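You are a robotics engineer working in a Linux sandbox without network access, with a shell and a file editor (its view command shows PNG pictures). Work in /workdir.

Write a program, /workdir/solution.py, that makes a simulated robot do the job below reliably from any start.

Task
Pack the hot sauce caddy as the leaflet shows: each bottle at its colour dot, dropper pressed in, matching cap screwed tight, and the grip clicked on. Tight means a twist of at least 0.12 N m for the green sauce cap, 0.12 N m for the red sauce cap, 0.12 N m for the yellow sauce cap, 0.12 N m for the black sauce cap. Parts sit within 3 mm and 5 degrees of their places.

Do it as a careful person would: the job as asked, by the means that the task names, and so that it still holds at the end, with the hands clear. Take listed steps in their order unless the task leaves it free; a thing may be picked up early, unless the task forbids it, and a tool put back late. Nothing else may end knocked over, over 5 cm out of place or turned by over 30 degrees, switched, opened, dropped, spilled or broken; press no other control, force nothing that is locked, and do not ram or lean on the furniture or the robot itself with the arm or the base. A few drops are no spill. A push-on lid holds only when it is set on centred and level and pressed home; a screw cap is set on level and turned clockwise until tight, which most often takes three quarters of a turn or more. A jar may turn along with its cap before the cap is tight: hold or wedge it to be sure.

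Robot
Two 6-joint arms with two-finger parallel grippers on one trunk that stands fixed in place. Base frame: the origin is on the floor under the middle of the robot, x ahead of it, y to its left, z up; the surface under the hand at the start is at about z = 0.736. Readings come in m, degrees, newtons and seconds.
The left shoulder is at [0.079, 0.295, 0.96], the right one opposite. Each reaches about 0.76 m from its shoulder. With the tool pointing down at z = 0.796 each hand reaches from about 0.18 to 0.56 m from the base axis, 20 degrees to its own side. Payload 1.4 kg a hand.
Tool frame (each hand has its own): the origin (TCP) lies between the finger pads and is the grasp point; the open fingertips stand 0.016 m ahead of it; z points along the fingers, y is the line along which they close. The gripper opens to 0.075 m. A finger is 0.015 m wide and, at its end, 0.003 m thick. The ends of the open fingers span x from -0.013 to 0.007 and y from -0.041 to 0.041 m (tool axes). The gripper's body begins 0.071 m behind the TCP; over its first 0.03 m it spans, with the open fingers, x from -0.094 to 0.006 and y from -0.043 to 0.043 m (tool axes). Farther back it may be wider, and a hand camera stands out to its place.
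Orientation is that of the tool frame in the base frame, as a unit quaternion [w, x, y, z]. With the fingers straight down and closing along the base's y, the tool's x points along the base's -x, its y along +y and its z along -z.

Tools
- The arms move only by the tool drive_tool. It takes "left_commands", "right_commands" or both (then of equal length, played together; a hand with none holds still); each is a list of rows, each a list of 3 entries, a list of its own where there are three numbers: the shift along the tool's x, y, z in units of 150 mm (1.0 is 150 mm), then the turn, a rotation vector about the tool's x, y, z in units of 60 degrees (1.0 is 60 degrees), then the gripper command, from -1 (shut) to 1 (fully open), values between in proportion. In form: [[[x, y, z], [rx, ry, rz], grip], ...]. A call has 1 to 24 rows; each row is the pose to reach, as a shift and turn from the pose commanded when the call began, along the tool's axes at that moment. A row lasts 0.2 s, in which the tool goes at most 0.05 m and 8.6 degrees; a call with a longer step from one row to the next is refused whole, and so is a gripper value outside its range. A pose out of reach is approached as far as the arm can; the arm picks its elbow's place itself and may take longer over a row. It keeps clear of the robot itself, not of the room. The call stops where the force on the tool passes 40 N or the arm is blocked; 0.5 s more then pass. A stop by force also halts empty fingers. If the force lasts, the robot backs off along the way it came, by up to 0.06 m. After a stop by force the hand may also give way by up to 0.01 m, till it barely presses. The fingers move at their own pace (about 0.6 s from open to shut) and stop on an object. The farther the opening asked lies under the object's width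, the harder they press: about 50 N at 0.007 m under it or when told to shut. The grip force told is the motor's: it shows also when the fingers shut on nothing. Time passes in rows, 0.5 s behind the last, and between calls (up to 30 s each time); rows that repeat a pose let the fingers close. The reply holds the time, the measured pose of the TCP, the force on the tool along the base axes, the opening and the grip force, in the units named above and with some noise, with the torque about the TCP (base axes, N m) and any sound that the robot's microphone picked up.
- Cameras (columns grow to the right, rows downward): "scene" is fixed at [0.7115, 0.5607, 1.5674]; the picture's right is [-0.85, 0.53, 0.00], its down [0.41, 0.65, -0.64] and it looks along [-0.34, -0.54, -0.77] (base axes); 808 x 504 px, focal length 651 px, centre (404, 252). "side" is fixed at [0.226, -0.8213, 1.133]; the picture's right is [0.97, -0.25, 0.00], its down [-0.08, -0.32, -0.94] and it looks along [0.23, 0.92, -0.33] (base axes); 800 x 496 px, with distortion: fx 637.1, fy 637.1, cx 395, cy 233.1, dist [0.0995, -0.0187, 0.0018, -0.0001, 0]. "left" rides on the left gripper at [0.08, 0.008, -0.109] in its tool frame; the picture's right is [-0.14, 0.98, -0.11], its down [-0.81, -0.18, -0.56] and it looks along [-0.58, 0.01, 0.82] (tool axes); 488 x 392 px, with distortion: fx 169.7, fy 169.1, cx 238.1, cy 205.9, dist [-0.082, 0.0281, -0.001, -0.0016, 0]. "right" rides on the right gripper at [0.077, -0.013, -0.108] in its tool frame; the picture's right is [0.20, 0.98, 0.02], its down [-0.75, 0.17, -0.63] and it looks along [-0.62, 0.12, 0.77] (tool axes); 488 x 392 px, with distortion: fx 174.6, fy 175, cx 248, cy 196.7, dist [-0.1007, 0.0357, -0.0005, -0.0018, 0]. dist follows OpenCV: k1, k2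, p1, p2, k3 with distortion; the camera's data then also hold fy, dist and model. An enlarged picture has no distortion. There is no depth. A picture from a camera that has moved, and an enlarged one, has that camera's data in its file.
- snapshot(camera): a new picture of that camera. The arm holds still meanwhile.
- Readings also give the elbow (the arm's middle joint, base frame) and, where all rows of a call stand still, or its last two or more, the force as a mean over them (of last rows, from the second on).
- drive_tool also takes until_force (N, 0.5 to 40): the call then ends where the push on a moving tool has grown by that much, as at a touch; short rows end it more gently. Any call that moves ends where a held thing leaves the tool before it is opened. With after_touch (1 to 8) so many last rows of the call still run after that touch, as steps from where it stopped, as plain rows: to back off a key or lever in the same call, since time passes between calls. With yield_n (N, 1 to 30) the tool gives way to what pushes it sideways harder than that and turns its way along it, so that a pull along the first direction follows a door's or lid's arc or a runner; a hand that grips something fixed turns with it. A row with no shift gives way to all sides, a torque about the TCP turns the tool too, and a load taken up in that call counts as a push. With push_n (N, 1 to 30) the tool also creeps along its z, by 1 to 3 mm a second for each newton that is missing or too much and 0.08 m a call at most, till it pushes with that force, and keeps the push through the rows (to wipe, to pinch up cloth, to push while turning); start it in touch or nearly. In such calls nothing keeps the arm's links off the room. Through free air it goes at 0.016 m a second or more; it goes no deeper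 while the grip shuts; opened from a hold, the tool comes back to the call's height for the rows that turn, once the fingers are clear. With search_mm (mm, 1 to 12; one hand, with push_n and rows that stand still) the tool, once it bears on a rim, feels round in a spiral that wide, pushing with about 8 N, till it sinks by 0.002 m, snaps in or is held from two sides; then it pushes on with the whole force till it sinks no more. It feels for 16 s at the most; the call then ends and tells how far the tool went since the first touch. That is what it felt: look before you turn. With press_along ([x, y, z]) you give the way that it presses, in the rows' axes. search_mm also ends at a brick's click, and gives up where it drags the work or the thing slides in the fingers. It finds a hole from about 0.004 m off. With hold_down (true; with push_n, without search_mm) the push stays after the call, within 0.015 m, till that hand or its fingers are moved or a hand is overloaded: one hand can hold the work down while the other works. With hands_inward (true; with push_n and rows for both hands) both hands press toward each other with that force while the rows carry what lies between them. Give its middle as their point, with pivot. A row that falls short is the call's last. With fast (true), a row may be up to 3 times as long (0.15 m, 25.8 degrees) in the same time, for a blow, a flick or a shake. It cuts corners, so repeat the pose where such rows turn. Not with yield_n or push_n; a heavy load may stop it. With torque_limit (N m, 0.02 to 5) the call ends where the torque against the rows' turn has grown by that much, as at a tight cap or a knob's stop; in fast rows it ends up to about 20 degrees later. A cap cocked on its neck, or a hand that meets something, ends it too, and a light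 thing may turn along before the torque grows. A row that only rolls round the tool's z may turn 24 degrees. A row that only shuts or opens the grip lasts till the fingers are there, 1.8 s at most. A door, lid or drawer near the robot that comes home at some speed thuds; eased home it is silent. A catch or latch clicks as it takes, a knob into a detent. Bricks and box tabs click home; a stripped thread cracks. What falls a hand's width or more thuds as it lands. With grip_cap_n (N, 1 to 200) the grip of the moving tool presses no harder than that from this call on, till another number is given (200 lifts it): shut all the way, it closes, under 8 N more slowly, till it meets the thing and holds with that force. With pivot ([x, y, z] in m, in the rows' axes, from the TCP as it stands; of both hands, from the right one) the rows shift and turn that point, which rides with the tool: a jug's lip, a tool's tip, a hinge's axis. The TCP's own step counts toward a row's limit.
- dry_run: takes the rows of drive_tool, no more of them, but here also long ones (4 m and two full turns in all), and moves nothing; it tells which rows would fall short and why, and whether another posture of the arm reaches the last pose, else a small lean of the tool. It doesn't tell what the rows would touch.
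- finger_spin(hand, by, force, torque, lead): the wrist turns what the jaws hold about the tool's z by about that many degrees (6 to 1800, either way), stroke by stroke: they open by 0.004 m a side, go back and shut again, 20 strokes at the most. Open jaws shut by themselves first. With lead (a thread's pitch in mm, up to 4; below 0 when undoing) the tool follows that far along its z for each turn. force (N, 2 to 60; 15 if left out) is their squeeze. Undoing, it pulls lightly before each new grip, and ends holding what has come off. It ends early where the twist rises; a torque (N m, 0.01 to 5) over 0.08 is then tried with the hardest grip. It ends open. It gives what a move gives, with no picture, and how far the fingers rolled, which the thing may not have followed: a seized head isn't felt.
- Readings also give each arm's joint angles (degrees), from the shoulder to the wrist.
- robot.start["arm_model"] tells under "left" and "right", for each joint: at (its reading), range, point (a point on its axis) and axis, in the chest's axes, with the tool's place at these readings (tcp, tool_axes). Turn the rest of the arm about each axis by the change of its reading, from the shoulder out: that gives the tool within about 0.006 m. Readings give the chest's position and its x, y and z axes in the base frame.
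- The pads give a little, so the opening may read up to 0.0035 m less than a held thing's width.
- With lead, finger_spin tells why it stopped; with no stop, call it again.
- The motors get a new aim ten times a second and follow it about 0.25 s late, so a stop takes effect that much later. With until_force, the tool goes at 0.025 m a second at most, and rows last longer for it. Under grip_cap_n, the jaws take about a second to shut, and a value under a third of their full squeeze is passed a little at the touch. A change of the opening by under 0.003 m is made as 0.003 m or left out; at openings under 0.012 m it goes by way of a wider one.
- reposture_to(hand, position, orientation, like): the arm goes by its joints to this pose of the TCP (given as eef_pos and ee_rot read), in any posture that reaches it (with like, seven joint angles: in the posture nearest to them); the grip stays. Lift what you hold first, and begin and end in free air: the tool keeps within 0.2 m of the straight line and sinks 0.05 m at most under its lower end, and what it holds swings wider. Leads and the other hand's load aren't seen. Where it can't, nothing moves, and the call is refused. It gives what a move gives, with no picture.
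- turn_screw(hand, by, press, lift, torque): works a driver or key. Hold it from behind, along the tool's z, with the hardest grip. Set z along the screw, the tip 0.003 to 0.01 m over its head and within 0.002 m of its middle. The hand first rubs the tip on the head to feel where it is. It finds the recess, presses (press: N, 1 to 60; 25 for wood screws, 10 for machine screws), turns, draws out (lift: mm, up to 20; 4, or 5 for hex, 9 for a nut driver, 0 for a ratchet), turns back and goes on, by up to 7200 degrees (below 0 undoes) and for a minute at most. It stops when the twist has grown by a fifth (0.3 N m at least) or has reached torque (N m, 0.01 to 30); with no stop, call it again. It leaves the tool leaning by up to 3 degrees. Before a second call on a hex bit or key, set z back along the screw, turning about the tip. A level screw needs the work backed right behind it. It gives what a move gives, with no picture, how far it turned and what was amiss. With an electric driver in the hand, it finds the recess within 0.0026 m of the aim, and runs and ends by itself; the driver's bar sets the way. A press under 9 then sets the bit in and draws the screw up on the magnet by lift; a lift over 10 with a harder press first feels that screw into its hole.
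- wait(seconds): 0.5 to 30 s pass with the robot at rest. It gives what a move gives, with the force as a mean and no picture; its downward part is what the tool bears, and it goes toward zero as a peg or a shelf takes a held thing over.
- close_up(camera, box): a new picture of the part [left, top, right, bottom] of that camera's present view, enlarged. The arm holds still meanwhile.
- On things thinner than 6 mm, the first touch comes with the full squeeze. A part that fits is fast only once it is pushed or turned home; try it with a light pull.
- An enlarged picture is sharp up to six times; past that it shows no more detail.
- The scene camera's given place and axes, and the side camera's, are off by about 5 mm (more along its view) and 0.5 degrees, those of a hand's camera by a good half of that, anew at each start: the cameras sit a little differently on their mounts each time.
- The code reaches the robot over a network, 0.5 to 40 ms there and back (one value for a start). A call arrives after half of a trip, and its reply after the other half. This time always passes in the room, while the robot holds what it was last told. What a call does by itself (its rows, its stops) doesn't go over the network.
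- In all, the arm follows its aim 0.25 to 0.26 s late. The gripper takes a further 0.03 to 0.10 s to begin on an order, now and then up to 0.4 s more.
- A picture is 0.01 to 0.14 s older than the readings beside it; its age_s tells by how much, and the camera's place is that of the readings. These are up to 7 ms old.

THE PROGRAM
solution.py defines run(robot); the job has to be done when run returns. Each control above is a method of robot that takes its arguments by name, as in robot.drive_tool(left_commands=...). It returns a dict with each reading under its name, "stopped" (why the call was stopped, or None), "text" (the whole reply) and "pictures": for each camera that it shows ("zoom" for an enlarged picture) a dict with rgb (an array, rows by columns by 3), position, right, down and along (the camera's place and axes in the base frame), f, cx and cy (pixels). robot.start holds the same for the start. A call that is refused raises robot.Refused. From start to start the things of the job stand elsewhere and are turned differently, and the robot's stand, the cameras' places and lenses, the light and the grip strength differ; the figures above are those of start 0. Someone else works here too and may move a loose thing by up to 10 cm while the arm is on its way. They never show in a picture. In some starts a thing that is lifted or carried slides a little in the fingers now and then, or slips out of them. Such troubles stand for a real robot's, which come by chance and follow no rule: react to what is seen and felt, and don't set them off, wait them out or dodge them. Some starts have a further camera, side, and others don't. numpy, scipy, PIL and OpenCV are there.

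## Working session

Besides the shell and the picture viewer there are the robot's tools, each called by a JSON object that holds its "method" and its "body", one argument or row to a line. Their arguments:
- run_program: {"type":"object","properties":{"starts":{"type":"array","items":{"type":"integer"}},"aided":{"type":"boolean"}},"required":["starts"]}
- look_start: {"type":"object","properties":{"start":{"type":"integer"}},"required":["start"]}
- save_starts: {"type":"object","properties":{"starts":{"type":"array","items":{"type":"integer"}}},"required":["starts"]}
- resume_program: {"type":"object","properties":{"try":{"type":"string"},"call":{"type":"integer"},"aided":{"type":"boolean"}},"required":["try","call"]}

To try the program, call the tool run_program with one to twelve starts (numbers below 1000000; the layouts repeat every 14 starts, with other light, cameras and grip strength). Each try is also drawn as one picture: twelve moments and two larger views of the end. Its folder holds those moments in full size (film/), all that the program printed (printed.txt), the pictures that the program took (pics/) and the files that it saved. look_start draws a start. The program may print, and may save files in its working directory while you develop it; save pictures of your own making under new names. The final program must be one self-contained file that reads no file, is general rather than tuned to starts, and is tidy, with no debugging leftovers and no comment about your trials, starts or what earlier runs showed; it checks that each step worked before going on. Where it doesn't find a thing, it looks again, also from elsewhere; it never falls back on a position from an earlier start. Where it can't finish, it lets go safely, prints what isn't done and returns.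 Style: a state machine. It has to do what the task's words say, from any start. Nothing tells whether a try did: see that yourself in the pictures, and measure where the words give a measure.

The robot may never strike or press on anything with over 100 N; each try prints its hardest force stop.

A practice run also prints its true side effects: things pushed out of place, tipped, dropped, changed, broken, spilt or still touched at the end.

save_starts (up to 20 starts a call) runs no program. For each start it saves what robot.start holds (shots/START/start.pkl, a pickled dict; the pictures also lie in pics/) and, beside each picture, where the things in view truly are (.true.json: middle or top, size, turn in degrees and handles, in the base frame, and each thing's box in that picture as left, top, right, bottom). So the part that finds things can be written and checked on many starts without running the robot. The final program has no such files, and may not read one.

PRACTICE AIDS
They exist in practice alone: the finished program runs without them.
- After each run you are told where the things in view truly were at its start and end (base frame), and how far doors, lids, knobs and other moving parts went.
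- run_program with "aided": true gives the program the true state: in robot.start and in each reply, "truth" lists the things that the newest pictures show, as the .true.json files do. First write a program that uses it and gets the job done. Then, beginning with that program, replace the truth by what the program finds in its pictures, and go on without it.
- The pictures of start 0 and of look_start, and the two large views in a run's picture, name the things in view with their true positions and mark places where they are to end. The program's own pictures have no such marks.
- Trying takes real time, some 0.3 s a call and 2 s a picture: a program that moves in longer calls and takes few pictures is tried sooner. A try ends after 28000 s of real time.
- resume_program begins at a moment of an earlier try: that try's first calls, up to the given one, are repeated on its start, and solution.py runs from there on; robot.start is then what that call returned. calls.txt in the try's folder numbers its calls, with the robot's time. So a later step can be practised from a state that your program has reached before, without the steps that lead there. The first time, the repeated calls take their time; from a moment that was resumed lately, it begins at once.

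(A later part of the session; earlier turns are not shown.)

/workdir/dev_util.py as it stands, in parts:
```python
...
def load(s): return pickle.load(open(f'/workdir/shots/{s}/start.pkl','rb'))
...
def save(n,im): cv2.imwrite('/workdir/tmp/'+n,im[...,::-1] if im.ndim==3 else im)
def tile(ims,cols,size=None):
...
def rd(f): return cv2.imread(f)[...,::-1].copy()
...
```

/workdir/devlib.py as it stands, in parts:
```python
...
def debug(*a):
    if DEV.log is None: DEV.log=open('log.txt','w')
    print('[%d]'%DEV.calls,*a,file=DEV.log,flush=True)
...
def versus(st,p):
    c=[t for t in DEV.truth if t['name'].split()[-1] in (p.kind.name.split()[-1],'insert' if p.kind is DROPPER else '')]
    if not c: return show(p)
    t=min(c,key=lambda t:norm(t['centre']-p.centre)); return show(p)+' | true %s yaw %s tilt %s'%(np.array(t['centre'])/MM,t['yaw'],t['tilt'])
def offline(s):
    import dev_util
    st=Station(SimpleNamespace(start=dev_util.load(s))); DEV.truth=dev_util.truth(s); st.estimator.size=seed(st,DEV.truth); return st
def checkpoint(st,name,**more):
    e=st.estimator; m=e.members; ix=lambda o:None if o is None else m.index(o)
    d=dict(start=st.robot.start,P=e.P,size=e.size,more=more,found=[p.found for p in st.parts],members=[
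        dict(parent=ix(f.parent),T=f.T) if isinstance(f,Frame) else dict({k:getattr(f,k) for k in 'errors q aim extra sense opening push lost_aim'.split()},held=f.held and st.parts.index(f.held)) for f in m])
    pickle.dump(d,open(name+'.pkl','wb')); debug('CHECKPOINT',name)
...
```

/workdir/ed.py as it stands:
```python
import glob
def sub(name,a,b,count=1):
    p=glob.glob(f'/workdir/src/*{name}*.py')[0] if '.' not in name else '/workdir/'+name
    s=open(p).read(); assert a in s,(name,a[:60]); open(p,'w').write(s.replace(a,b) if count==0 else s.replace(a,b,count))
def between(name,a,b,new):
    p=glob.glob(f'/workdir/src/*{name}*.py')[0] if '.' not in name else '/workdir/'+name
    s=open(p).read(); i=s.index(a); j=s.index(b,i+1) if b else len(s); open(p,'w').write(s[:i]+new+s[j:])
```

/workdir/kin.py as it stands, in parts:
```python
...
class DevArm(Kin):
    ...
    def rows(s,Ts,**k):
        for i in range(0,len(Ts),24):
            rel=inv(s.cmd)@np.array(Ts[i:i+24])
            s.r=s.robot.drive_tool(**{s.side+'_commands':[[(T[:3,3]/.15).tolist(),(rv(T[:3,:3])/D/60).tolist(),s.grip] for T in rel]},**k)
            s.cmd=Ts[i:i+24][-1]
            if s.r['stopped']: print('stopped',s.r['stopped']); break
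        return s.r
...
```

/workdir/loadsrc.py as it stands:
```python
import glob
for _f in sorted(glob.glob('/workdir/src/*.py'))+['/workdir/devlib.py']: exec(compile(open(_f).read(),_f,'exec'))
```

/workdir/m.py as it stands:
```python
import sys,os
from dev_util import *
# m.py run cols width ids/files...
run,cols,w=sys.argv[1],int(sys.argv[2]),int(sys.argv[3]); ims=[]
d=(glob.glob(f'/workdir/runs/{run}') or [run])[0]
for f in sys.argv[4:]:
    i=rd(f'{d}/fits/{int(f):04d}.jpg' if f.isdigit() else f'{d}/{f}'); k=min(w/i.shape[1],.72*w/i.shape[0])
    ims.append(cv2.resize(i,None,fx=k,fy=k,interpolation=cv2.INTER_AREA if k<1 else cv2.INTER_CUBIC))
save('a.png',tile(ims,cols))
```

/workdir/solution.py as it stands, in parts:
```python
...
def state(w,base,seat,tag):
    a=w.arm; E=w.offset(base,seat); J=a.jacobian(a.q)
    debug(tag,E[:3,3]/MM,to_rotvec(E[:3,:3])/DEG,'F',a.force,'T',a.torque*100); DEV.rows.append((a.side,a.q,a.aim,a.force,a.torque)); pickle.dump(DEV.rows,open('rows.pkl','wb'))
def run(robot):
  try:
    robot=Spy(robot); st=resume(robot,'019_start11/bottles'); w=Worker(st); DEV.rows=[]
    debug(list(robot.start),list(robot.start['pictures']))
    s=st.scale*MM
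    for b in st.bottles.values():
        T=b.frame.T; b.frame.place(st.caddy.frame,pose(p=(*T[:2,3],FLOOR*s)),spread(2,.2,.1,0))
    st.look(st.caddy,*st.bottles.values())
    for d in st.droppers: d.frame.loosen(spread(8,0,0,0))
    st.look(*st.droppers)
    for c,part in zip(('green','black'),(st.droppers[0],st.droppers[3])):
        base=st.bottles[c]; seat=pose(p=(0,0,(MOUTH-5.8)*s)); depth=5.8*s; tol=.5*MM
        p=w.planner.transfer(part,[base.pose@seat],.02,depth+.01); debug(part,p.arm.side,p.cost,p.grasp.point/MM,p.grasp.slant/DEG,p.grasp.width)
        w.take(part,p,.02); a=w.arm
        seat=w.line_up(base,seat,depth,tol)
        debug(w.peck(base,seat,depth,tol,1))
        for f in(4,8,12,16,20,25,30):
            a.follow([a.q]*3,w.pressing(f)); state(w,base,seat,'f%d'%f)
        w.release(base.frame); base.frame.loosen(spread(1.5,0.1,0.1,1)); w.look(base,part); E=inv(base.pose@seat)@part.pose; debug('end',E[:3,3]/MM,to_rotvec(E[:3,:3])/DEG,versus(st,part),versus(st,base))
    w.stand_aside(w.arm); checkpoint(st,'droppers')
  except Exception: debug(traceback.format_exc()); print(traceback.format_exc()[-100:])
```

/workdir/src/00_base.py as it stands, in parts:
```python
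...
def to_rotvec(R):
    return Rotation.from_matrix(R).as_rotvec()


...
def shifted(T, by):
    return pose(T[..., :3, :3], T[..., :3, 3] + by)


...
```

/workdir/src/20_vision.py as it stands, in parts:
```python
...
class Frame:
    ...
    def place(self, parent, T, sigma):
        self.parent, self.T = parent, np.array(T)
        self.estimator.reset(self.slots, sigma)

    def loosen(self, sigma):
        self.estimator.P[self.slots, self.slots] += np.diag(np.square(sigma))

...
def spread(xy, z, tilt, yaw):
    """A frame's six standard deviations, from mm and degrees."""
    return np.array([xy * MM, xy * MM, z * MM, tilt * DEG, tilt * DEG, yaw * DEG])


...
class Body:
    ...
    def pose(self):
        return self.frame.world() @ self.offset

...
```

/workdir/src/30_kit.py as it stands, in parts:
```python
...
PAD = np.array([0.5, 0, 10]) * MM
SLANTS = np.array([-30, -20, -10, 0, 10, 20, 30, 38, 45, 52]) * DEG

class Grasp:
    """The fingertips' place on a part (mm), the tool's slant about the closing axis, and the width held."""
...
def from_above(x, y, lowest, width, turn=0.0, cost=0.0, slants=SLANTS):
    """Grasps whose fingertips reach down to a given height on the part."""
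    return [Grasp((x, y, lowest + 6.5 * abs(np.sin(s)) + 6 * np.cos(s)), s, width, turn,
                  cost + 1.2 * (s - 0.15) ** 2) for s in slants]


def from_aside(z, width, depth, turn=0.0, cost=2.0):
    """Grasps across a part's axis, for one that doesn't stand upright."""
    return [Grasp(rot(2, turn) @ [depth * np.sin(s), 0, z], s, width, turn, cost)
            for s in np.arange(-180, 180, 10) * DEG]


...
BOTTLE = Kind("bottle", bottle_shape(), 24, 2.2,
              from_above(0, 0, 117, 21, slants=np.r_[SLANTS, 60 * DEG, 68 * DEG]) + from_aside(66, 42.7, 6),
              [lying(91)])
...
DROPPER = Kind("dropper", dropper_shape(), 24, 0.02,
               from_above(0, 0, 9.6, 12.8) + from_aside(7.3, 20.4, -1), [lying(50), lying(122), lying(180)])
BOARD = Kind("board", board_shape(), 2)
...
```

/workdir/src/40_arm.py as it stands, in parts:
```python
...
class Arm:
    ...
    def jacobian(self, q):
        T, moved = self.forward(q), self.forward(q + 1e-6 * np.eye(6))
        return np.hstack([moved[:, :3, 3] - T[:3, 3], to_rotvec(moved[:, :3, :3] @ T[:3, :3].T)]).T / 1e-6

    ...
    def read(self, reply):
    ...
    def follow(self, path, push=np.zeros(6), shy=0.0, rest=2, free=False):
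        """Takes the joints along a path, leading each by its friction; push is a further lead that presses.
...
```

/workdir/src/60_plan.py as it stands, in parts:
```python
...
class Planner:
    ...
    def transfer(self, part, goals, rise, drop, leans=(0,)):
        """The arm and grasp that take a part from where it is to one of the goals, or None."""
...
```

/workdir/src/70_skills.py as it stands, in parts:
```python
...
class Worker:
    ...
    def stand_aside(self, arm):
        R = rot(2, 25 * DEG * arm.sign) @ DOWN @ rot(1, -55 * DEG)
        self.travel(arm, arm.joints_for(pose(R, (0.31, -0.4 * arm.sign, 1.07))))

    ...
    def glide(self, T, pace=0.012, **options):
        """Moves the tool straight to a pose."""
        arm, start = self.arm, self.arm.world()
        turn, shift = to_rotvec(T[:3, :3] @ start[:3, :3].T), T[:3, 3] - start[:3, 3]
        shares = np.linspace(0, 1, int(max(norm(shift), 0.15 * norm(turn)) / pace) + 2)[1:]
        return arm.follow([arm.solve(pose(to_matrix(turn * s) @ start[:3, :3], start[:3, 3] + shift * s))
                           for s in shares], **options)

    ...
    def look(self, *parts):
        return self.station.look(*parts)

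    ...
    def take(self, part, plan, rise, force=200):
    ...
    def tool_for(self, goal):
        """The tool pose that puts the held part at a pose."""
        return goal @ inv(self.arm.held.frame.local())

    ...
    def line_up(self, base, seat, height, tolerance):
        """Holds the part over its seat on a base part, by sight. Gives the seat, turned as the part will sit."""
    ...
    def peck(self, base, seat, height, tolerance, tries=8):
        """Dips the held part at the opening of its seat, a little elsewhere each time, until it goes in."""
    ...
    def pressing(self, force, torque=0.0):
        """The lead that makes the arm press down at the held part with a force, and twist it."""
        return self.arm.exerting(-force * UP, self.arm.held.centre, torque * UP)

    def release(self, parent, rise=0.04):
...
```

```bash
cd /workdir && cut -c1-230 runs/021_start11/log.txt | sed 's/yaw [-0-9.]* //g'
```

```text
[0] ['stopped', 'text', 'time', 'left_eef_pos', 'left_ee_rot', 'left_force', 'left_ft_torque', 'left_finger_gap', 'left_grasp_force', 'left_joint angles', 'left_elbow', 'right_eef_pos', 'right_ee_rot', 'right_force', 'right_ft_tor
[4]   fit caddy x2 4 #1 le 0.89/0.6 d1.6 #2 ri 0.93/0.6 d0.1 #3 sc 0.92/0.5 d0.1 #4 si 0.92/0.6 d0.1
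[8]   fit green bottle x2 7 #5 le 0.77/0.2 d0.6 #6 ri 0.74/0.5 d0.6 #7 sc !0.63/0.6 d0.6 #8 si 0.71/0.5 d0.6
[10]   fit red bottle x2 2 #9 ri 0.90/0.5 d2.6 #10 sc !0.33/0.5 d2.7 #11 si 0.90/0.5 d2.7
[13]   fit yellow bottle x2 5 #12 le 0.71/0.5 d1.7 #13 ri 0.84/0.2 d1.7 #14 si 0.82/0.2 d1.7
[14]   fit black bottle x2 20 #15 le 0.81/0.5 d1.4 #16 sc 0.71/0.3 d1.4
[18]   fit dropper x2 3 #17 ri 0.95/1.0 d10.2 #18 sc 0.92/1.0 d10.2 #19 si 0.99/1.0 d10.2
[22]   fit dropper x2 5 #20 le 0.76/0.6 d10.6 #21 ri 0.88/1.0 d10.4 #22 sc 0.92/1.0 d10.5 #23 si 0.99/1.0 d10.4
[26]   fit dropper x2 2 #24 le 0.66/1.0 d9.9 #25 ri !0.35/0.8 d9.9 #26 sc 0.73/1.0 d9.9 #27 si !0.43/1.0 d9.9
[30]   fit dropper x2 0 #28 ri 0.97/1.0 d0.1 #29 sc 0.91/1.0 d0.1 #30 si 0.99/1.0 d0.1
[30] dropper right 1.5199841986865217 [ 0.0  0.0 17.5] 20.0 0.0128
[30] route right short 0.0 [30.0 30.0] 19
[35]   fit dropper x2 21 #31 le 0.73/0.6 d0.6 #32 ri 0.91/1.0 d3.2 #33 sc 0.93/0.3 d0.6 #34 si 0.99/1.0 d0.4
[38]   settle [2.2 0.6]
[39] take dropper [ 439.6 -251.5  764.4] tilt 0.1 | true [ 440.0 -253.0  762.0] tilt 0 miss 0.6 gap 11.4 of 12.6
[43]   fit dropper x2 1 #35 le 0.87/0.4 d0.6 #36 ri 0.85/0.6 d0.6 #37 si 0.95/0.7 d0.6
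[43] held dropper [ 439.0 -252.4  783.3] tilt 0.2 | true [ 439.0 -253.0  781.0] tilt 0 [-0.4  0.1  0.1] [ 0.5 -0.1  0.3]
[43] route right short 0.0 [29.2  9.0] 21
[48]   fit green bottle x2 5 #38 le 0.80/0.2 d0.3 #39 ri 0.87/0.7 d1.4 #40 sc 0.68/0.6 d0.5 #41 si 0.65/0.5 d0.6
[52]   fit dropper x2 3 #42 le 0.78/0.7 d1.1 #43 ri 0.88/0.6 d0.8 #44 sc 0.92/0.6 d1.2 #45 si 0.90/0.7 d1.2
[52] line_up 6.53 dropper [359.9  15.5 912.3] tilt 1.1 | true [359.0  16.0 910.0] tilt 1 || green bottle [360.4  17.3 820.4] tilt 0.3 | true [360.0  17.0 819.0] tilt 0
[55]   settle [2.8 0.9 0.4]
[59]   fit green bottle x2 3 #46 le 0.77/0.2 d0.3 #47 ri 0.89/0.7 d0.6 #48 sc 0.67/0.6 d0.2 #49 si !0.62/0.5 d0.2
[62]   fit dropper x2 3 #50 le 0.77/0.7 d0.3 #51 ri 0.90/0.6 d0.1 #52 sc 0.94/0.6 d0.2 #53 si 0.93/0.7 d0.3
[62] line_up 0.81 dropper [360.7  18.2 898.4] tilt 1.1 | true [360.0  18.0 897.0] tilt 1 || green bottle [360.5  17.2 820.4] tilt 0.3 | true [360.0  17.0 819.0] tilt 0
[66]   settle [0.8 0.7 0.8 0.9 0.4]
[67] peck 0 [-0.5  0.3  2.1] of 5.7 [ 0.8  1.3 -0.6] [-1.7 -1.6  1.0]
[67] True
[68] f4 [-0.5  0.3  2.1] [ 0.8  1.3 -0.6] F [1.1 0.9 2.7] T [-5.0 -1.0  0.0]
[69] f8 [-0.7  0.4  1.4] [ 0.8  1.4 -0.6] F [0.7 0.4 6.2] T [ 2.0 -1.0 -4.0]
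[70] f12 [-0.7  0.5  0.4] [ 0.9  1.5 -0.6] F [-0.4 -0.2 10.0] T [-1.0  1.0  0.0]
[71] f16 [-0.8  0.6 -0.3] [ 0.9  1.5 -0.6] F [-0.5 -0.2 14.6] T [ 1.0  0.0 -4.0]
[72] TEXT heard: snap
[72] f20 [-0.7  0.6 -2.0] [ 0.9  1.5 -0.6] F [-0.7 -1.3 17.8] T [ 6.0  4.0 -2.0]
[73] f25 [-1.3  2.3 -4.5] [ 1.2  1.8 -0.5] F [-0.8 -1.6 23.7] T [6.0 4.0 0.0]
[74] f30 [-2.0  3.4 -9.6] [ 1.6  2.2 -0.4] F [-0.3 -1.3 28.9] T [ 9.0 -1.0  1.0]
[82]   fit green bottle x2 3 #54 le 0.77/0.2 d0.8 #55 ri 0.83/0.7 d1.4 #56 sc 0.70/0.6 d0.9 #57 si 0.66/0.5 d0.9
[85]   fit dropper x2 14 #58 le 0.94/0.9 d2.2 #59 ri 0.94/1.0 d2.3 #60 sc 0.95/1.0 d2.1 #61 si 0.97/0.9 d2.1
[85] end [-0.1 -0.2  1.1] [-0.0 -0.2 -0.5] dropper [361.3  17.9 892.1] tilt 0.3 | true [360.0  18.0 890.0] tilt 0 green bottle [360.6  17.9 820.3] tilt 0.3 | true [360.0  18.0 819.0] tilt 0
[85] dropper right 1.8174663751363518 [ 0.0  0.0 17.5] 20.0 0.0128
[85] route right short 0.3 [16.5 30.0] 19
[88]   fit dropper x2 27 #62 ri 0.96/1.0 d4.1 #63 si 0.98/1.0 d0.8
[91] take dropper [ 511.9 -313.4  754.5] tilt 0.0 | true [ 513.0 -316.0  752.0] tilt 0 miss 0.4 gap 0.0 of 12.6
[91] Traceback (most recent call last):
  File "solution.py", line 18, in run
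    w.take(part,p,.02); a=w.arm
    ~~~~~~^^^^^^^^^^^^
  File "/workdir/src/70_skills.py", line 68, in take
    raise Trouble(f"the fingers missed the {part}")
<run_path>.Trouble: the fingers missed the dropper
```

```bash
cd /workdir && python3 m.py '021*' 3 520 pics/478_zoom.png pics/479_zoom.png pics/481_zoom.png pics/498_zoom.png pics/499_zoom.png pics/500_zoom.png 2>&1 | tail -1; ls runs/021_start11/pics | grep png | tr '\n' ' '
```

```text
477_zoom.png 478_zoom.png 479_zoom.png 480_zoom.png 481_zoom.png 482_zoom.png 483_zoom.png 484_zoom.png 485_zoom.png 486_zoom.png 487_zoom.png 488_zoom.png 489_zoom.png 490_zoom.png 491_zoom.png 492_zoom.png 493_zoom.png 494_zoom.png 495_zoom.png 496_zoom.png 497_zoom.png 498_zoom.png 499_zoom.png 500_zoom.png 501_zoom.png 502_zoom.png 503_zoom.png 504_zoom.png 505_zoom.png 506_zoom.png 508_zoom.png 509_zoom.png 510_zoom.png 511_zoom.png 518_zoom.png 519_zoom.png 520_zoom.png 522_zoom.png 523_zoom.png 524_zoom.png 525_zoom.png 526_zoom.png 527_zoom.png 528_zoom.png 529_zoom.png 533_zoom.png 534_zoom.png 535_zoom.png 536_zoom.png 537_zoom.png 538_zoom.png 539_zoom.png 557_zoom.png 558_zoom.png 559_zoom.png 560_zoom.png 561_zoom.png 562_zoom.png 563_zoom.png 565_zoom.png 566_zoom.png 
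```

View /workdir/tmp/a.png

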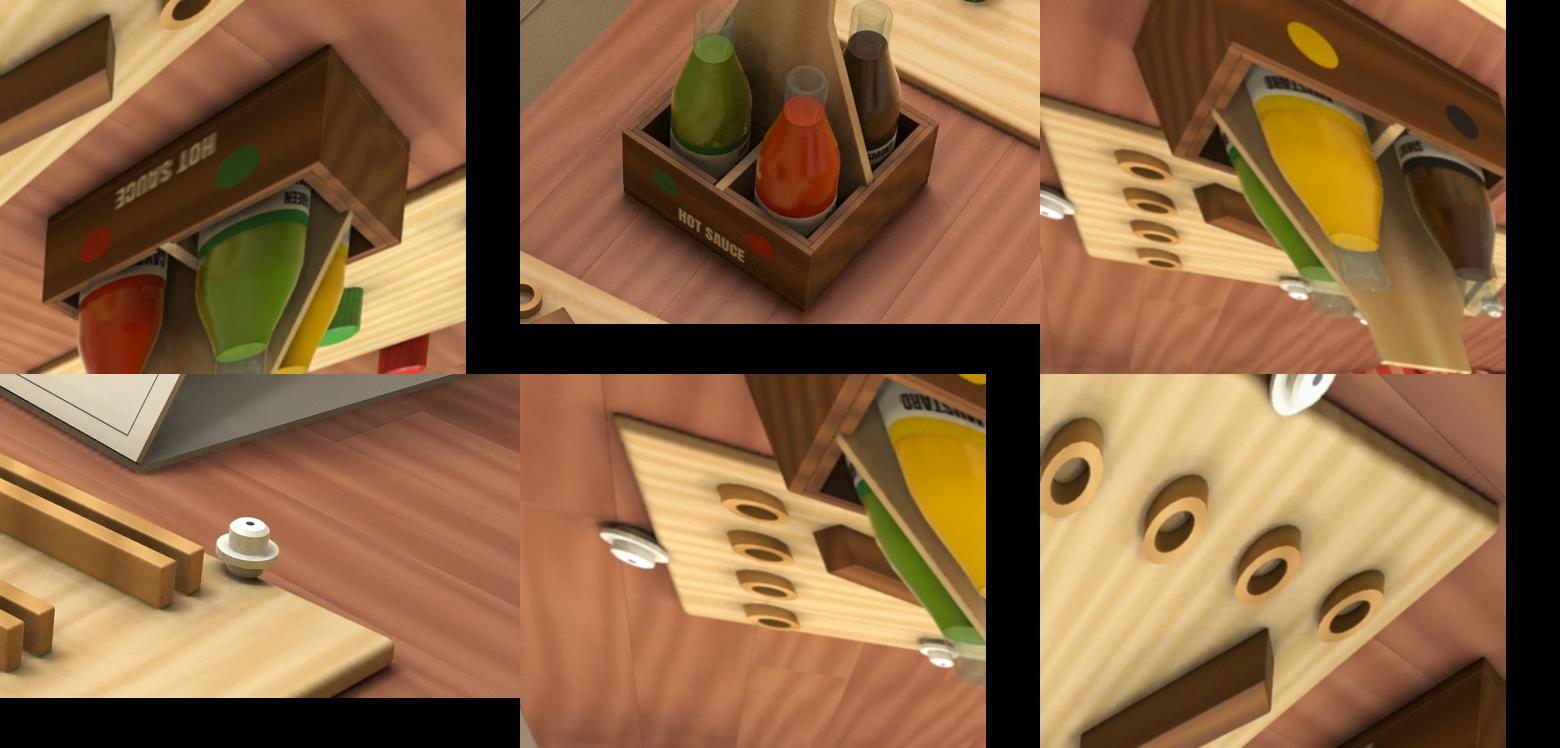

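```bash
cd /workdir && python3 m.py '021*' 3 480 pics/519_zoom.png pics/520_zoom.png pics/538_zoom.png pics/539_zoom.png pics/537_zoom.png pics/563_zoom.png
```

```text
(no output)
```

View /workdir/tmp/a.png

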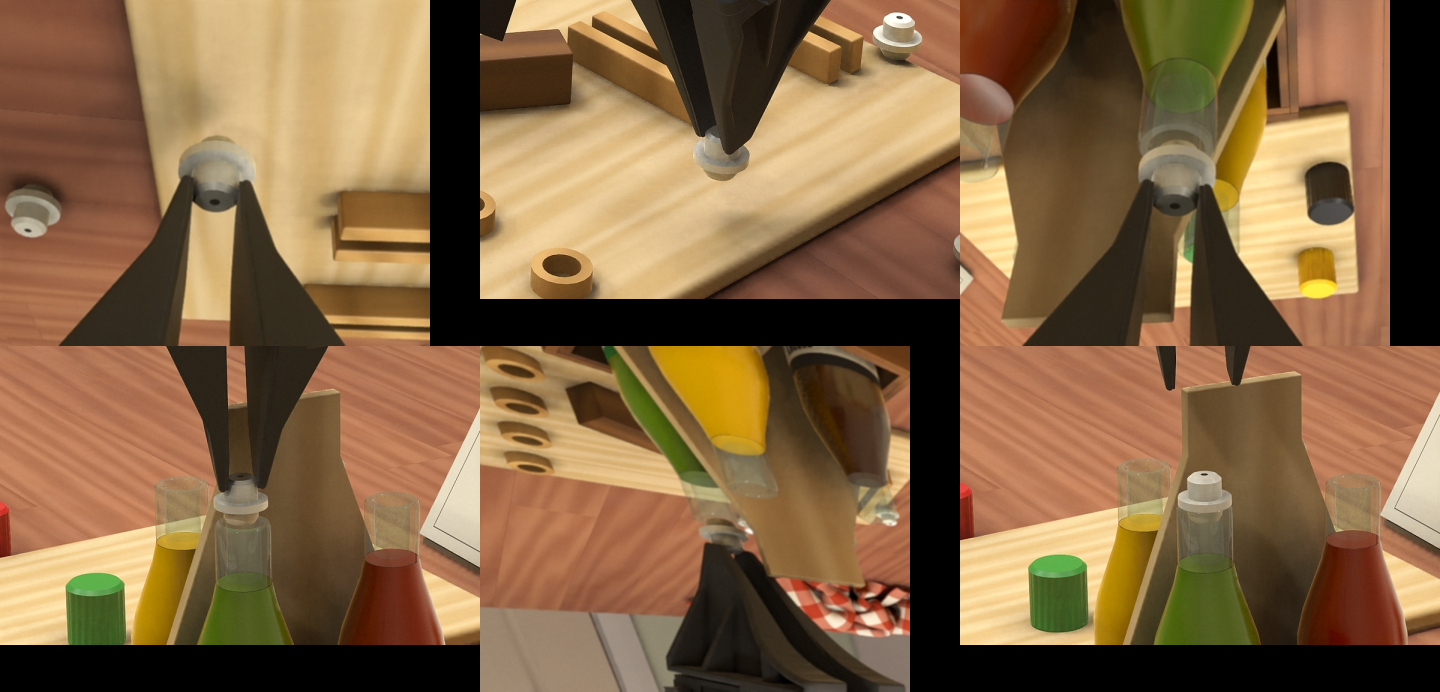

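```bash
cd /workdir && python3 - <<'E'
from ed import *
between('kit','    return [Grasp((x, y, lowest + 6.5','def from_aside','''    return [Grasp((x, y, lowest + ((FINGERTIP - PAD / MM) @ [np.sin(s), 0, np.cos(s)]).max()), s, width, turn,
                  cost + 1.2 * (s - 0.15) ** 2) for s in slants]


''')
sub('kit','SLANTS =','FINGERTIP = np.array([(7.1, 0, 11.2), (4, 0, 15.6), (0, 0, 16), (-6, 0, 14.2)])\nSLANTS =')
sub('kit','from_above(0, 0, 9.6, 12.8)','from_above(0, 0, 8.6, 12.8)')
sub('kit','from_above(0, 0, 117, 21,','from_above(0, 0, 118, 22.4,')
sub('solution.py',"state(w,base,seat,'f%d'%f)\n","state(w,base,seat,'f%d'%f)\n            if 'snap' in DEV.last['text']: debug(list(DEV.last)[-5:]); break\n")
sub('solution.py',"zip(('green','black'),(st.droppers[0],st.droppers[3]))","zip(('green','black','red'),(st.droppers[0],st.droppers[3],st.droppers[1]))")
sub('solution.py',"    w.stand_aside(w.arm); checkpoint","""    for c in('green','black'):
        part=st.caps[c]; base=st.bottles[c]; seat=pose(p=(0,0,122*s)); depth=19*s; tol=.5*MM
        p=w.planner.transfer(part,[base.pose@seat],.02,depth+.02); debug(part,p.arm.side,p.cost,p.grasp.point/MM,p.grasp.slant/DEG,p.grasp.width)
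        w.take(part,p,.02); a=w.arm
        seat=w.line_up(base,seat,depth,tol)
        debug(w.peck(base,seat,depth,tol,3))
        for h in(.012,.008,.004,0):
            w.glide(w.tool_for(shifted(base.pose@seat,h*UP)),.004); state(w,base,seat,'h%d'%(h/MM))
        for f in(4,8):
            a.follow([a.q]*3,w.pressing(f)); state(w,base,seat,'f%d'%f)
        w.release(base.frame); base.frame.loosen(spread(1.5,0.1,0.1,1)); w.look(base,part); E=inv(base.pose@seat)@part.pose; debug('end',E[:3,3]/MM,to_rotvec(E[:3,:3])/DEG,versus(st,part),versus(st,base))
    w.stand_aside(w.arm); checkpoint""")
sub('solution.py',"    debug(list(robot.start),list(robot.start['pictures']))\n","")
E
```

```text
(no output)
```

{"method": "resume_program", "body": {
  "try": "019_start11",
  "call": 438,
  "aided": true
}}

```text
start 11: the program ran to its end; ended at 472 s after 181 calls; force stops 0; side effects: none; picture: runs/022_start11/film.png
truly, at the start (base frame, m): sauce caddy middle [0.452, 0.043, 0.771], turned -5.0 degrees; low divider middle [0.486, -0.156, 0.776], turned 101.0 degrees; tall divider middle [0.534, -0.161, 0.841], turned 109.0 degrees; green sauce bottle middle [0.497, 0.26, 0.822], turned -138.0 degrees; red sauce bottle middle [0.442, 0.228, 0.822], turned 7.0 degrees; yellow sauce bottle middle [0.509, 0.339, 0.822], turned -63.0 degrees; black sauce bottle middle [0.434, 0.295, 0.822], turned -7.0 degrees; caddy grip middle [0.413, -0.134, 0.766], turned -19.0 degrees; dropper insert middle [0.45, -0.249, 0.762], turned 20.0 degrees; green sauce cap middle [0.39, 0.243, 0.769], turned -74.0 degrees; dropper insert middle [0.597, -0.189, 0.762], turned -102.0 degrees; red sauce cap middle [0.391, 0.4, 0.759], turned 129.0 degrees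; dropper insert middle [0.32, -0.209, 0.754], turned -29.0 degrees; yellow sauce cap middle [0.312, 0.3, 0.769], turned 114.0 degrees; dropper insert middle [0.513, -0.313, 0.752], turned 151.0 degrees; black sauce cap middle [0.306, 0.201, 0.769], turned -81.0 degrees
truly, at the end (base frame, m): sauce caddy middle [0.389, 0.044, 0.771], turned 0.0 degrees; low divider middle [0.389, 0.044, 0.773], turned 90.0 degrees; tall divider middle [0.389, 0.043, 0.838], turned -180.0 degrees; green sauce bottle middle [0.36, 0.017, 0.819], turned 106.0 degrees; red sauce bottle middle [0.422, 0.014, 0.819], turned -47.0 degrees; yellow sauce bottle middle [0.359, 0.07, 0.819], turned -151.0 degrees; black sauce bottle middle [0.42, 0.072, 0.819], turned 75.0 degrees; caddy grip middle [0.403, -0.137, 0.766], turned -19.0 degrees; dropper insert middle [0.36, 0.017, 0.89], turned 0.0 degrees; green sauce cap middle [0.407, 0.295, 0.769], turned -74.0 degrees; dropper insert middle [0.422, 0.014, 0.89], turned -75.0 degrees; red sauce cap middle [0.391, 0.4, 0.759], turned 129.0 degrees; dropper insert middle [0.311, -0.211, 0.754], turned -37.0 degrees; yellow sauce cap middle [0.312, 0.3, 0.769], turned 114.0 degrees; dropper insert middle [0.42, 0.072, 0.89], turned -164.0 degrees; black sauce cap middle [0.306, 0.201, 0.769], turned -81.0 degrees
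aise Trouble(f"the {part} isn't where it was")
<run_path>.Trouble: the green cap isn't where it was
```

```bash
cd /workdir && grep -v "fit \|route\|line_up\|settle" runs/022_start11/log.txt | cut -c1-230 | sed 's/yaw [-0-9.]* //g'; tail -2 runs/022_start11/calls.txt
```

```text
[30] dropper right 1.8653113369114092 [ 0.0  0.0 14.6] 0.0 0.0128
[38] take dropper [ 439.5 -251.6  764.6] tilt 0.1 | true [ 440.0 -252.0  762.0] tilt 0 miss 0.5 gap 11.4 of 12.6
[42] held dropper [ 438.3 -251.7  783.2] tilt 0.2 | true [ 439.0 -252.0  781.0] tilt 0 [-0.1 -0.2 -0.0] [-0.3 -0.1  0.2]
[68] peck 0 [-0.6 -0.4  2.3] of 5.7 [-1.0  1.1 -0.6] [-1.3 -0.9  1.8]
[68] True
[69] f4 [-0.6 -0.4  2.3] [-1.0  1.1 -0.6] F [-0.2 -0.4  2.4] T [ 3.0  1.0 -3.0]
[70] f8 [-0.3 -0.5  1.3] [-1.1  1.1 -0.6] F [-0.3 -0.8  3.9] T [-1.0 -3.0  0.0]
[71] f12 [-0.3 -0.7  0.4] [-1.2  1.1 -0.6] F [0.6 0.2 8.8] T [ 0.0 -1.0 -2.0]
[72] f16 [-0.2 -0.8 -0.5] [-1.3  1.1 -0.6] F [ 0.1  0.1 12.8] T [-3.0 -3.0  3.0]
[73] TEXT heard: snap
[73] f20 [ 0.4 -0.2 -2.2] [-1.2  1.1 -0.6] F [-0.0 -0.5 16.9] T [ 14.0 -20.0  -3.0]
[73] ['chest position', 'chest axes', 'heard', 'truth', 'pictures']
[84] end [-0.0  0.4  1.2] [-0.3 -0.1 -0.6] dropper [360.8  17.3 892.0] tilt 0.4 | true [360.0  17.0 890.0] tilt 0 green bottle [360.5  16.8 820.1] tilt 0.3 | true [360.0  17.0 819.0] tilt 0
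[84] dropper right 2.901978153324635 [ 0.0  0.0 15.1] 20.0 0.0128
[91] take dropper [ 512.0 -313.6  754.3] tilt 0.0 | true [ 513.0 -314.0  753.0] tilt 0 miss 0.8 gap 11.8 of 12.6
[95] held dropper [ 511.6 -313.2  771.2] tilt 0.5 | true [ 512.0 -314.0  770.0] tilt 0 [ 0.0 -0.6 -0.0] [ 0.9 -0.1  1.5]
[117] peck 0 [0.2 0.0 2.1] of 5.7 [ 0.1 -0.4  0.2] [-2.8 -3.2  1.6]
[117] True
[118] f4 [0.2 0.0 2.1] [ 0.1 -0.4  0.2] F [-0.7 -1.0  2.4] T [ 1.0 -3.0  0.0]
[119] f8 [ 0.1 -0.1  1.3] [ 0.1 -0.4  0.2] F [1.2 0.8 9.3] T [2.0 0.0 1.0]
[120] TEXT heard: snap
[120] f12 [ 0.6  0.2 -1.0] [ 0.2 -0.6  0.2] F [-1.4 -1.7 10.6] T [ 5.0 -2.0 -3.0]
[120] ['chest position', 'chest axes', 'heard', 'truth', 'pictures']
[128] end [0.2 0.5 2.0] [0.3 0.2 0.2] dropper [421.2  72.1 891.6] tilt 0.1 | true [420.0  72.0 890.0] tilt 0 black bottle [420.7  72.9 818.9] tilt 0.5 | true [420.0  72.0 819.0] tilt 0
[128] dropper right 2.54659687890509 [ 0.0  0.0 15.1] 20.0 0.0128
[138] take dropper [ 585.9 -191.8  763.0] tilt 0.1 | true [ 587.0 -193.0  762.0] tilt 0 miss 0.4 gap 11.8 of 12.6
[141] held dropper [ 585.2 -192.4  778.6] tilt 0.9 | true [ 585.0 -193.0  778.0] tilt 1 [-0.0  0.6  0.0] [ 0.5 -0.1  1.6]
[159] peck 0 [ 0.5 -0.7  3.1] of 5.7 [-1.2 -0.6 -0.0] [-1.5 -1.2  0.5]
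[159] True
[160] f4 [ 0.7 -1.2  2.3] [-1.4 -0.6 -0.0] F [-0.8 -0.2  0.8] T [-1.0 -3.0 -2.0]
[161] f8 [ 0.6 -1.0  1.0] [-1.4 -0.6 -0.0] F [-0.5  0.2  4.5] T [ 4.0 -1.0  1.0]
[162] f12 [ 0.3 -0.5  0.0] [-1.3 -0.6 -0.0] F [ 0.3  0.5 10.7] T [-1.0 -1.0 -2.0]
[163] f16 [ 0.1 -0.0 -0.9] [-1.3 -0.6 -0.0] F [-0.2  0.0 16.1] T [-3.0 -1.0  1.0]
[164] TEXT heard: snap
[164] f20 [ 0.1 -0.1 -2.8] [-1.3 -0.6 -0.0] F [-2.0 -1.5 18.4] T [ 6.0 -5.0  2.0]
[164] ['chest position', 'chest axes', 'heard', 'truth', 'pictures']
[174] end [-0.4  0.4  1.2] [ 0.5  0.3 -0.0] dropper [422.8  13.9 891.8] tilt 0.4 | true [422.0  14.0 890.0] tilt 0 red bottle [422.0  13.4 819.9] tilt 0.5 | true [422.0  14.0 819.0] tilt 0
[174] green cap left 1.08779321399081 [ 0.0  0.0 18.1] 10.0 0.027800000000000002
[181] Traceback (most recent call last):
  File "solution.py", line 27, in run
    w.take(part,p,.02); a=w.arm
    ~~~~~~^^^^^^^^^^^^
  File "/workdir/src/70_skills.py", line 60, in take
    self.approach(part, plan.hold, width)
    ~~~~~~~~~~~~~^^^^^^^^^^^^^^^^^^^^^^^^
  File "/workdir/src/70_skills.py", line 55, in approach
    raise Trouble(f"the {part} isn't where it was")
<run_path>.Trouble: the green cap isn't where it was

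618 471.9 s close_up
619 472.0 s close_up
```

```bash
cd /workdir && python3 - <<'E'
from ed import *
between('solution.py',"    st.look(st.caddy,*st.bottles.values())","    for c in('green','black'):","""    for a in st.arms: a.lost_aim=True
    w.arm=st.arms[0]; st.caps['green'].frame.T[:2,3]=(.407,.295); st.caps['green'].frame.loosen(spread(3,1,0,0))
    for c,part in zip(('green','black','red'),(st.droppers[0],st.droppers[3],st.droppers[1])): part.frame.place(st.bottles[c].frame,pose(p=(0,0,133.3*s)),spread(.1,.5,.1,0))
    st.look(st.caddy,*st.bottles.values(),*st.droppers,st.caps['green'])
""")
sub('solution.py',"debug(traceback.format_exc());","checkpoint(st,'droppers'); debug(traceback.format_exc());")
E
cat > tmp/kp.py <<'E'
exec(open('/workdir/loadsrc.py').read())
st=offline(11); X=[];Y=[]
for f in glob.glob('runs/02*/rows.pkl'):
  for side,q,aim,F,T in pickle.load(open(f,'rb')):
    a=st.arms[side=='right']; X.append(aim-q); Y.append(-a.jacobian(q).T@np.r_[F,T])
X=np.array(X);Y=np.array(Y); np.set_printoptions(precision=2)
print((X*Y).sum(0)/(X*X).sum(0)); 
for x,y in zip(X,Y): print(x/DEG,y)
E
python3 tmp/kp.py | head -14
```

```text
[-41.90  75.01  77.44  14.18  10.16  -0.08]
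[0.03 1.08 0.64 0.51 0.05 0.03] [ 0.10  1.15  1.16  0.44 -0.06  0.05]
[0.02 2.19 1.44 0.97 0.18 0.13] [ 0.14  2.63  2.03  0.46 -0.01 -0.01]
[-0.03  3.38  2.26  1.44  0.28  0.03] [-0.09  4.16  2.80  0.32  0.10 -0.01]
[-0.05  4.64  3.08  1.86  0.42  0.02] [-0.05  6.10  4.15  0.52  0.12 -0.04]
[-0.09  5.81  3.77  2.47  0.48  0.10] [ 0.20  7.40  4.83  0.44  0.10 -0.04]
[-0.10  7.30  4.68  2.81  0.66  0.02] [ 0.22  9.82  6.43  0.59  0.13 -0.02]
[-0.04  8.37  5.72  3.38  0.85  0.12] [ 0.26 12.02  8.04  0.92  0.13  0.02]
[-0.08  1.16  0.40 -0.20  0.44  0.10] [ 0.07  1.00  0.47 -0.14  0.09 -0.01]
[-0.02  2.23  1.00 -0.32  1.06  0.08] [ 0.16  1.60  0.72 -0.26  0.04  0.04]
[-0.05  3.49  1.61 -0.57  1.60  0.06] [ 0.16  3.70  2.14 -0.07  0.26 -0.03]
[-0.06  4.61  2.38 -0.81  2.16  0.06] [-0.01  5.36  2.96 -0.26  0.41  0.03]
[-0.01  5.84  2.80 -0.69  2.74  0.09] [ 0.17  7.32  4.04 -0.23  0.52 -0.01]
[-0.06  1.34  0.68  0.37  0.09 -0.05] [ 0.10  1.18  0.49 -0.14 -0.04  0.01]
```

{"method": "resume_program", "body": {
  "try": "022_start11",
  "call": 619,
  "aided": true
}}

```text
start 11: the program ran to its end; ended at 598 s after 151 calls; force stops 0; side effects: none; picture: runs/023_start11/film.png
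truly, at the start (base frame, m): sauce caddy middle [0.452, 0.043, 0.771], turned -5.0 degrees; low divider middle [0.486, -0.156, 0.776], turned 101.0 degrees; tall divider middle [0.534, -0.161, 0.841], turned 109.0 degrees; green sauce bottle middle [0.497, 0.26, 0.822], turned -138.0 degrees; red sauce bottle middle [0.442, 0.228, 0.822], turned 7.0 degrees; yellow sauce bottle middle [0.509, 0.339, 0.822], turned -63.0 degrees; black sauce bottle middle [0.434, 0.295, 0.822], turned -7.0 degrees; caddy grip middle [0.413, -0.134, 0.766], turned -19.0 degrees; dropper insert middle [0.45, -0.249, 0.762], turned 20.0 degrees; green sauce cap middle [0.39, 0.243, 0.769], turned -74.0 degrees; dropper insert middle [0.597, -0.189, 0.762], turned -102.0 degrees; red sauce cap middle [0.391, 0.4, 0.759], turned 129.0 degrees; dropper insert middle [0.32, -0.209, 0.754], turned -29.0 degrees; yellow sauce cap middle [0.312, 0.3, 0.769], turned 114.0 degrees; dropper insert middle [0.513, -0.313, 0.752], turned 151.0 degrees; black sauce cap middle [0.306, 0.201, 0.769], turned -81.0 degrees
truly, at the end (base frame, m): sauce caddy middle [0.389, 0.043, 0.771], turned 0.0 degrees; low divider middle [0.389, 0.043, 0.773], turned 90.0 degrees; tall divider middle [0.389, 0.044, 0.838], turned -180.0 degrees; green sauce bottle middle [0.36, 0.017, 0.819], turned 106.0 degrees; red sauce bottle middle [0.422, 0.014, 0.819], turned -47.0 degrees; yellow sauce bottle middle [0.359, 0.07, 0.819], turned -151.0 degrees; black sauce bottle middle [0.42, 0.073, 0.819], turned 75.0 degrees; caddy grip middle [0.403, -0.137, 0.766], turned -19.0 degrees; dropper insert middle [0.36, 0.017, 0.89], turned -1.0 degrees; green sauce cap middle [0.359, 0.013, 0.898], turned -167.0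 degrees; dropper insert middle [0.422, 0.014, 0.89], turned -75.0 degrees; red sauce cap middle [0.391, 0.4, 0.759], turned 129.0 degrees; dropper insert middle [0.311, -0.211, 0.754], turned -37.0 degrees; yellow sauce cap middle [0.312, 0.3, 0.769], turned 114.0 degrees; dropper insert middle [0.42, 0.073, 0.89], turned -164.0 degrees; black sauce cap middle [0.42, 0.073, 0.895], turned -88.0 degrees
```

```bash
cd /workdir && grep -v "fit \|route\|settle" runs/023_start11/log.txt | cut -c1-230 | sed 's/yaw [-0-9.]* //g'; tail -2 runs/023_start11/calls.txt
```

```text
[21] green cap left 1.074570243104837 [ 0.0  0.0 18.1] 10.0 0.027800000000000002
[30] take green cap [407.4 294.0 770.5] tilt 0.3 | true [407.0 294.0 769.0] tilt 0 miss 0.6 gap 26.4 of 27.4
[35] held green cap [406.8 293.5 789.8] tilt 0.5 | true [406.0 294.0 788.0] tilt 0 [-0.1  0.5  0.0] [ 0.4 -0.1  0.1]
[44] line_up 5.22 green cap [360.3  15.3 921.1] tilt 0.7 | true [359.0  16.0 919.0] tilt 0 || green bottle [358.7  13.8 821.1] tilt 0.3 | true [360.0  17.0 819.0] tilt 0
[54] line_up 0.44 green cap [359.7  13.3 909.2] tilt 1.0 | true [359.0  14.0 907.0] tilt 1 || green bottle [358.6  13.6 821.2] tilt 0.3 | true [360.0  17.0 819.0] tilt 0
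[55] peck 0 [-0.3  0.1 18.9] of 18.7 [-1.1 -0.6  0.2] [-1.3  1.6  3.3]
[56] peck 0 [-0.4  0.2 18.9] of 18.7 [-1.1 -0.6  0.2] [-1.5  1.4  2.3]
[68] peck 1 [-0.3  0.3 19.1] of 18.7 [-1.0 -0.6  0.5] [-1.4  1.7  2.6]
[69] peck 1 [-0.3  0.3 19.1] of 18.7 [-1.0 -0.6  0.5] [-1.9  1.5  2.5]
[75] peck 2 [ 0.3  0.7 19.1] of 18.7 [-0.9 -0.8  0.4] [-1.0  1.1  2.5]
[76] peck 2 [ 0.3  0.7 19.1] of 18.7 [-0.9 -0.8  0.4] [-1.0  1.3  2.5]
[77] False
[78] h12 [ 0.5 -0.6 19.5] [ 0.4  0.4 -0.0] F [ 3.0 -2.3  2.8] T [5.0 4.0 1.0]
[79] h8 [ 0.1 -0.5 18.8] [0.4 0.3 0.0] F [ 0.7 -1.2 10.7] T [12.0  3.0 -1.0]
[80] h4 [ 0.1 -0.3 18.3] [0.4 0.4 0.0] F [ 1.4 -0.7 12.5] T [14.0  6.0 -2.0]
[81] h0 [-0.0 -0.3 17.7] [0.7 0.5 0.0] F [ 0.5  0.1 13.2] T [14.0  3.0 -3.0]
[82] f4 [ 0.1 -0.4 18.7] [0.8 0.5 0.0] F [-0.7  0.5  5.7] T [ 0.0 -2.0  0.0]
[83] f8 [ 0.2 -0.6 18.7] [0.7 0.5 0.0] F [ 0.2 -0.4  6.7] T [ 5.0  1.0 -7.0]
[95] end [ 0.2 -0.6 19.3] [0.8 0.6 0.0] green cap [361.1  16.8 906.6] tilt 0.9 | true [359.0  13.0 898.0] tilt 20 green bottle [361.3  16.1 820.5] tilt 0.2 | true [360.0  17.0 819.0] tilt 0
[95] black cap right 1.188829361587985 [ 0.0  0.0 18.5] 20.0 0.027800000000000002
[109] take black cap [306.3 200.8 771.3] tilt 0.3 | true [308.0 201.0 769.0] tilt 0 miss 0.6 gap 26.6 of 27.4
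[114] held black cap [308.7 199.9 789.0] tilt 1.0 | true [308.0 200.0 787.0] tilt 0 [-0.2  0.3  0.1] [-1.1 -0.1 -0.3]
[121] line_up 4.49 black cap [419.5  71.4 915.9] tilt 0.7 | true [419.0  72.0 914.0] tilt 1 || black bottle [420.9  72.4 819.6] tilt 0.1 | true [420.0  72.0 819.0] tilt 0
[131] line_up 0.55 black cap [421.7  72.8 906.8] tilt 0.7 | true [421.0  73.0 905.0] tilt 1 || black bottle [420.8  72.7 819.4] tilt 0.2 | true [420.0  72.0 819.0] tilt 0
[133] peck 0 [ 0.8 -0.6 13.6] of 18.7 [-0.9 -1.1 -0.4] [-3.3 -3.3 -1.2]
[133] True
[134] h12 [1.0 0.0 9.9] [-0.3 -0.5 -0.4] F [3.6 4.2 0.2] T [-6.0  2.0 -4.0]
[135] h8 [ 1.5 -0.6  9.9] [-0.0 -0.2 -0.2] F [2.8 3.1 0.6] T [-9.0  7.0 -4.0]
[136] h4 [ 1.5 -0.5  8.6] [-0.1 -0.3 -0.1] F [0.4 0.7 3.9] T [-12.0  16.0  -4.0]
[137] h0 [ 1.5 -0.6  8.8] [-0.0 -0.2 -0.0] F [2.8 2.4 6.6] T [-24.0  18.0  -5.0]
[138] f4 [ 1.7 -0.9  8.6] [-0.1 -0.3 -0.0] F [1.0 1.0 4.2] T [-6.0  8.0  1.0]
[139] f8 [ 1.8 -0.9  8.1] [-0.1 -0.3 -0.0] F [2.6 2.4 9.6] T [-17.0  15.0   2.0]
[149] end [0.6 0.3 9.9] [ 0.0  0.0 -0.8] black cap [421.2  72.6 896.1] tilt 0.2 | true [420.0  73.0 895.0] tilt 0 black bottle [420.6  73.3 819.3] tilt 0.2 | true [420.0  73.0 819.0] tilt 0
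[151] CHECKPOINT droppers
769 595.4 s drive_tool
770 597.5 s drive_tool
```

```bash
cd /workdir && grep "fit green bottle" runs/023_start11/log.txt; ids=$(grep "fit green bottle" runs/023_start11/log.txt | head -2 | grep -o '#[0-9]*' | tr -d '#'); python3 - $ids <<'E'
import sys
from dev_util import *
ims=[rd('runs/023_start11/fits/%04d.jpg'%int(i)) for i in sys.argv[1:]]
ims=[cv2.resize(i,None,fx=480/max(i.shape[0],i.shape[1]*1.25),fy=480/max(i.shape[0],i.shape[1]*1.25),interpolation=cv2.INTER_CUBIC) for i in ims]
save('a.png',tile(ims,4))
E
```

```text
[8]   fit green bottle x2 4 #5 ri 0.83/0.5 d3.1 #6 sc !0.34/0.6 d3.1 #7 si 0.90/0.5 d3.1
[40]   fit green bottle x2 1 #40 ri 0.83/0.5 d0.3 #41 sc !0.34/0.6 d0.3 #42 si 0.88/0.5 d0.3
[50]   fit green bottle x2 1 #46 ri 0.86/0.5 d0.2 #47 sc !0.36/0.6 d0.2 #48 si 0.85/0.5 d0.2
[91]   fit green bottle x2 27 #52 le 0.83/0.2 d2.2 #53 ri 0.71/0.5 d3.7 #54 sc 0.83/0.6 d3.7 #55 si !0.59/0.5 d3.9
```

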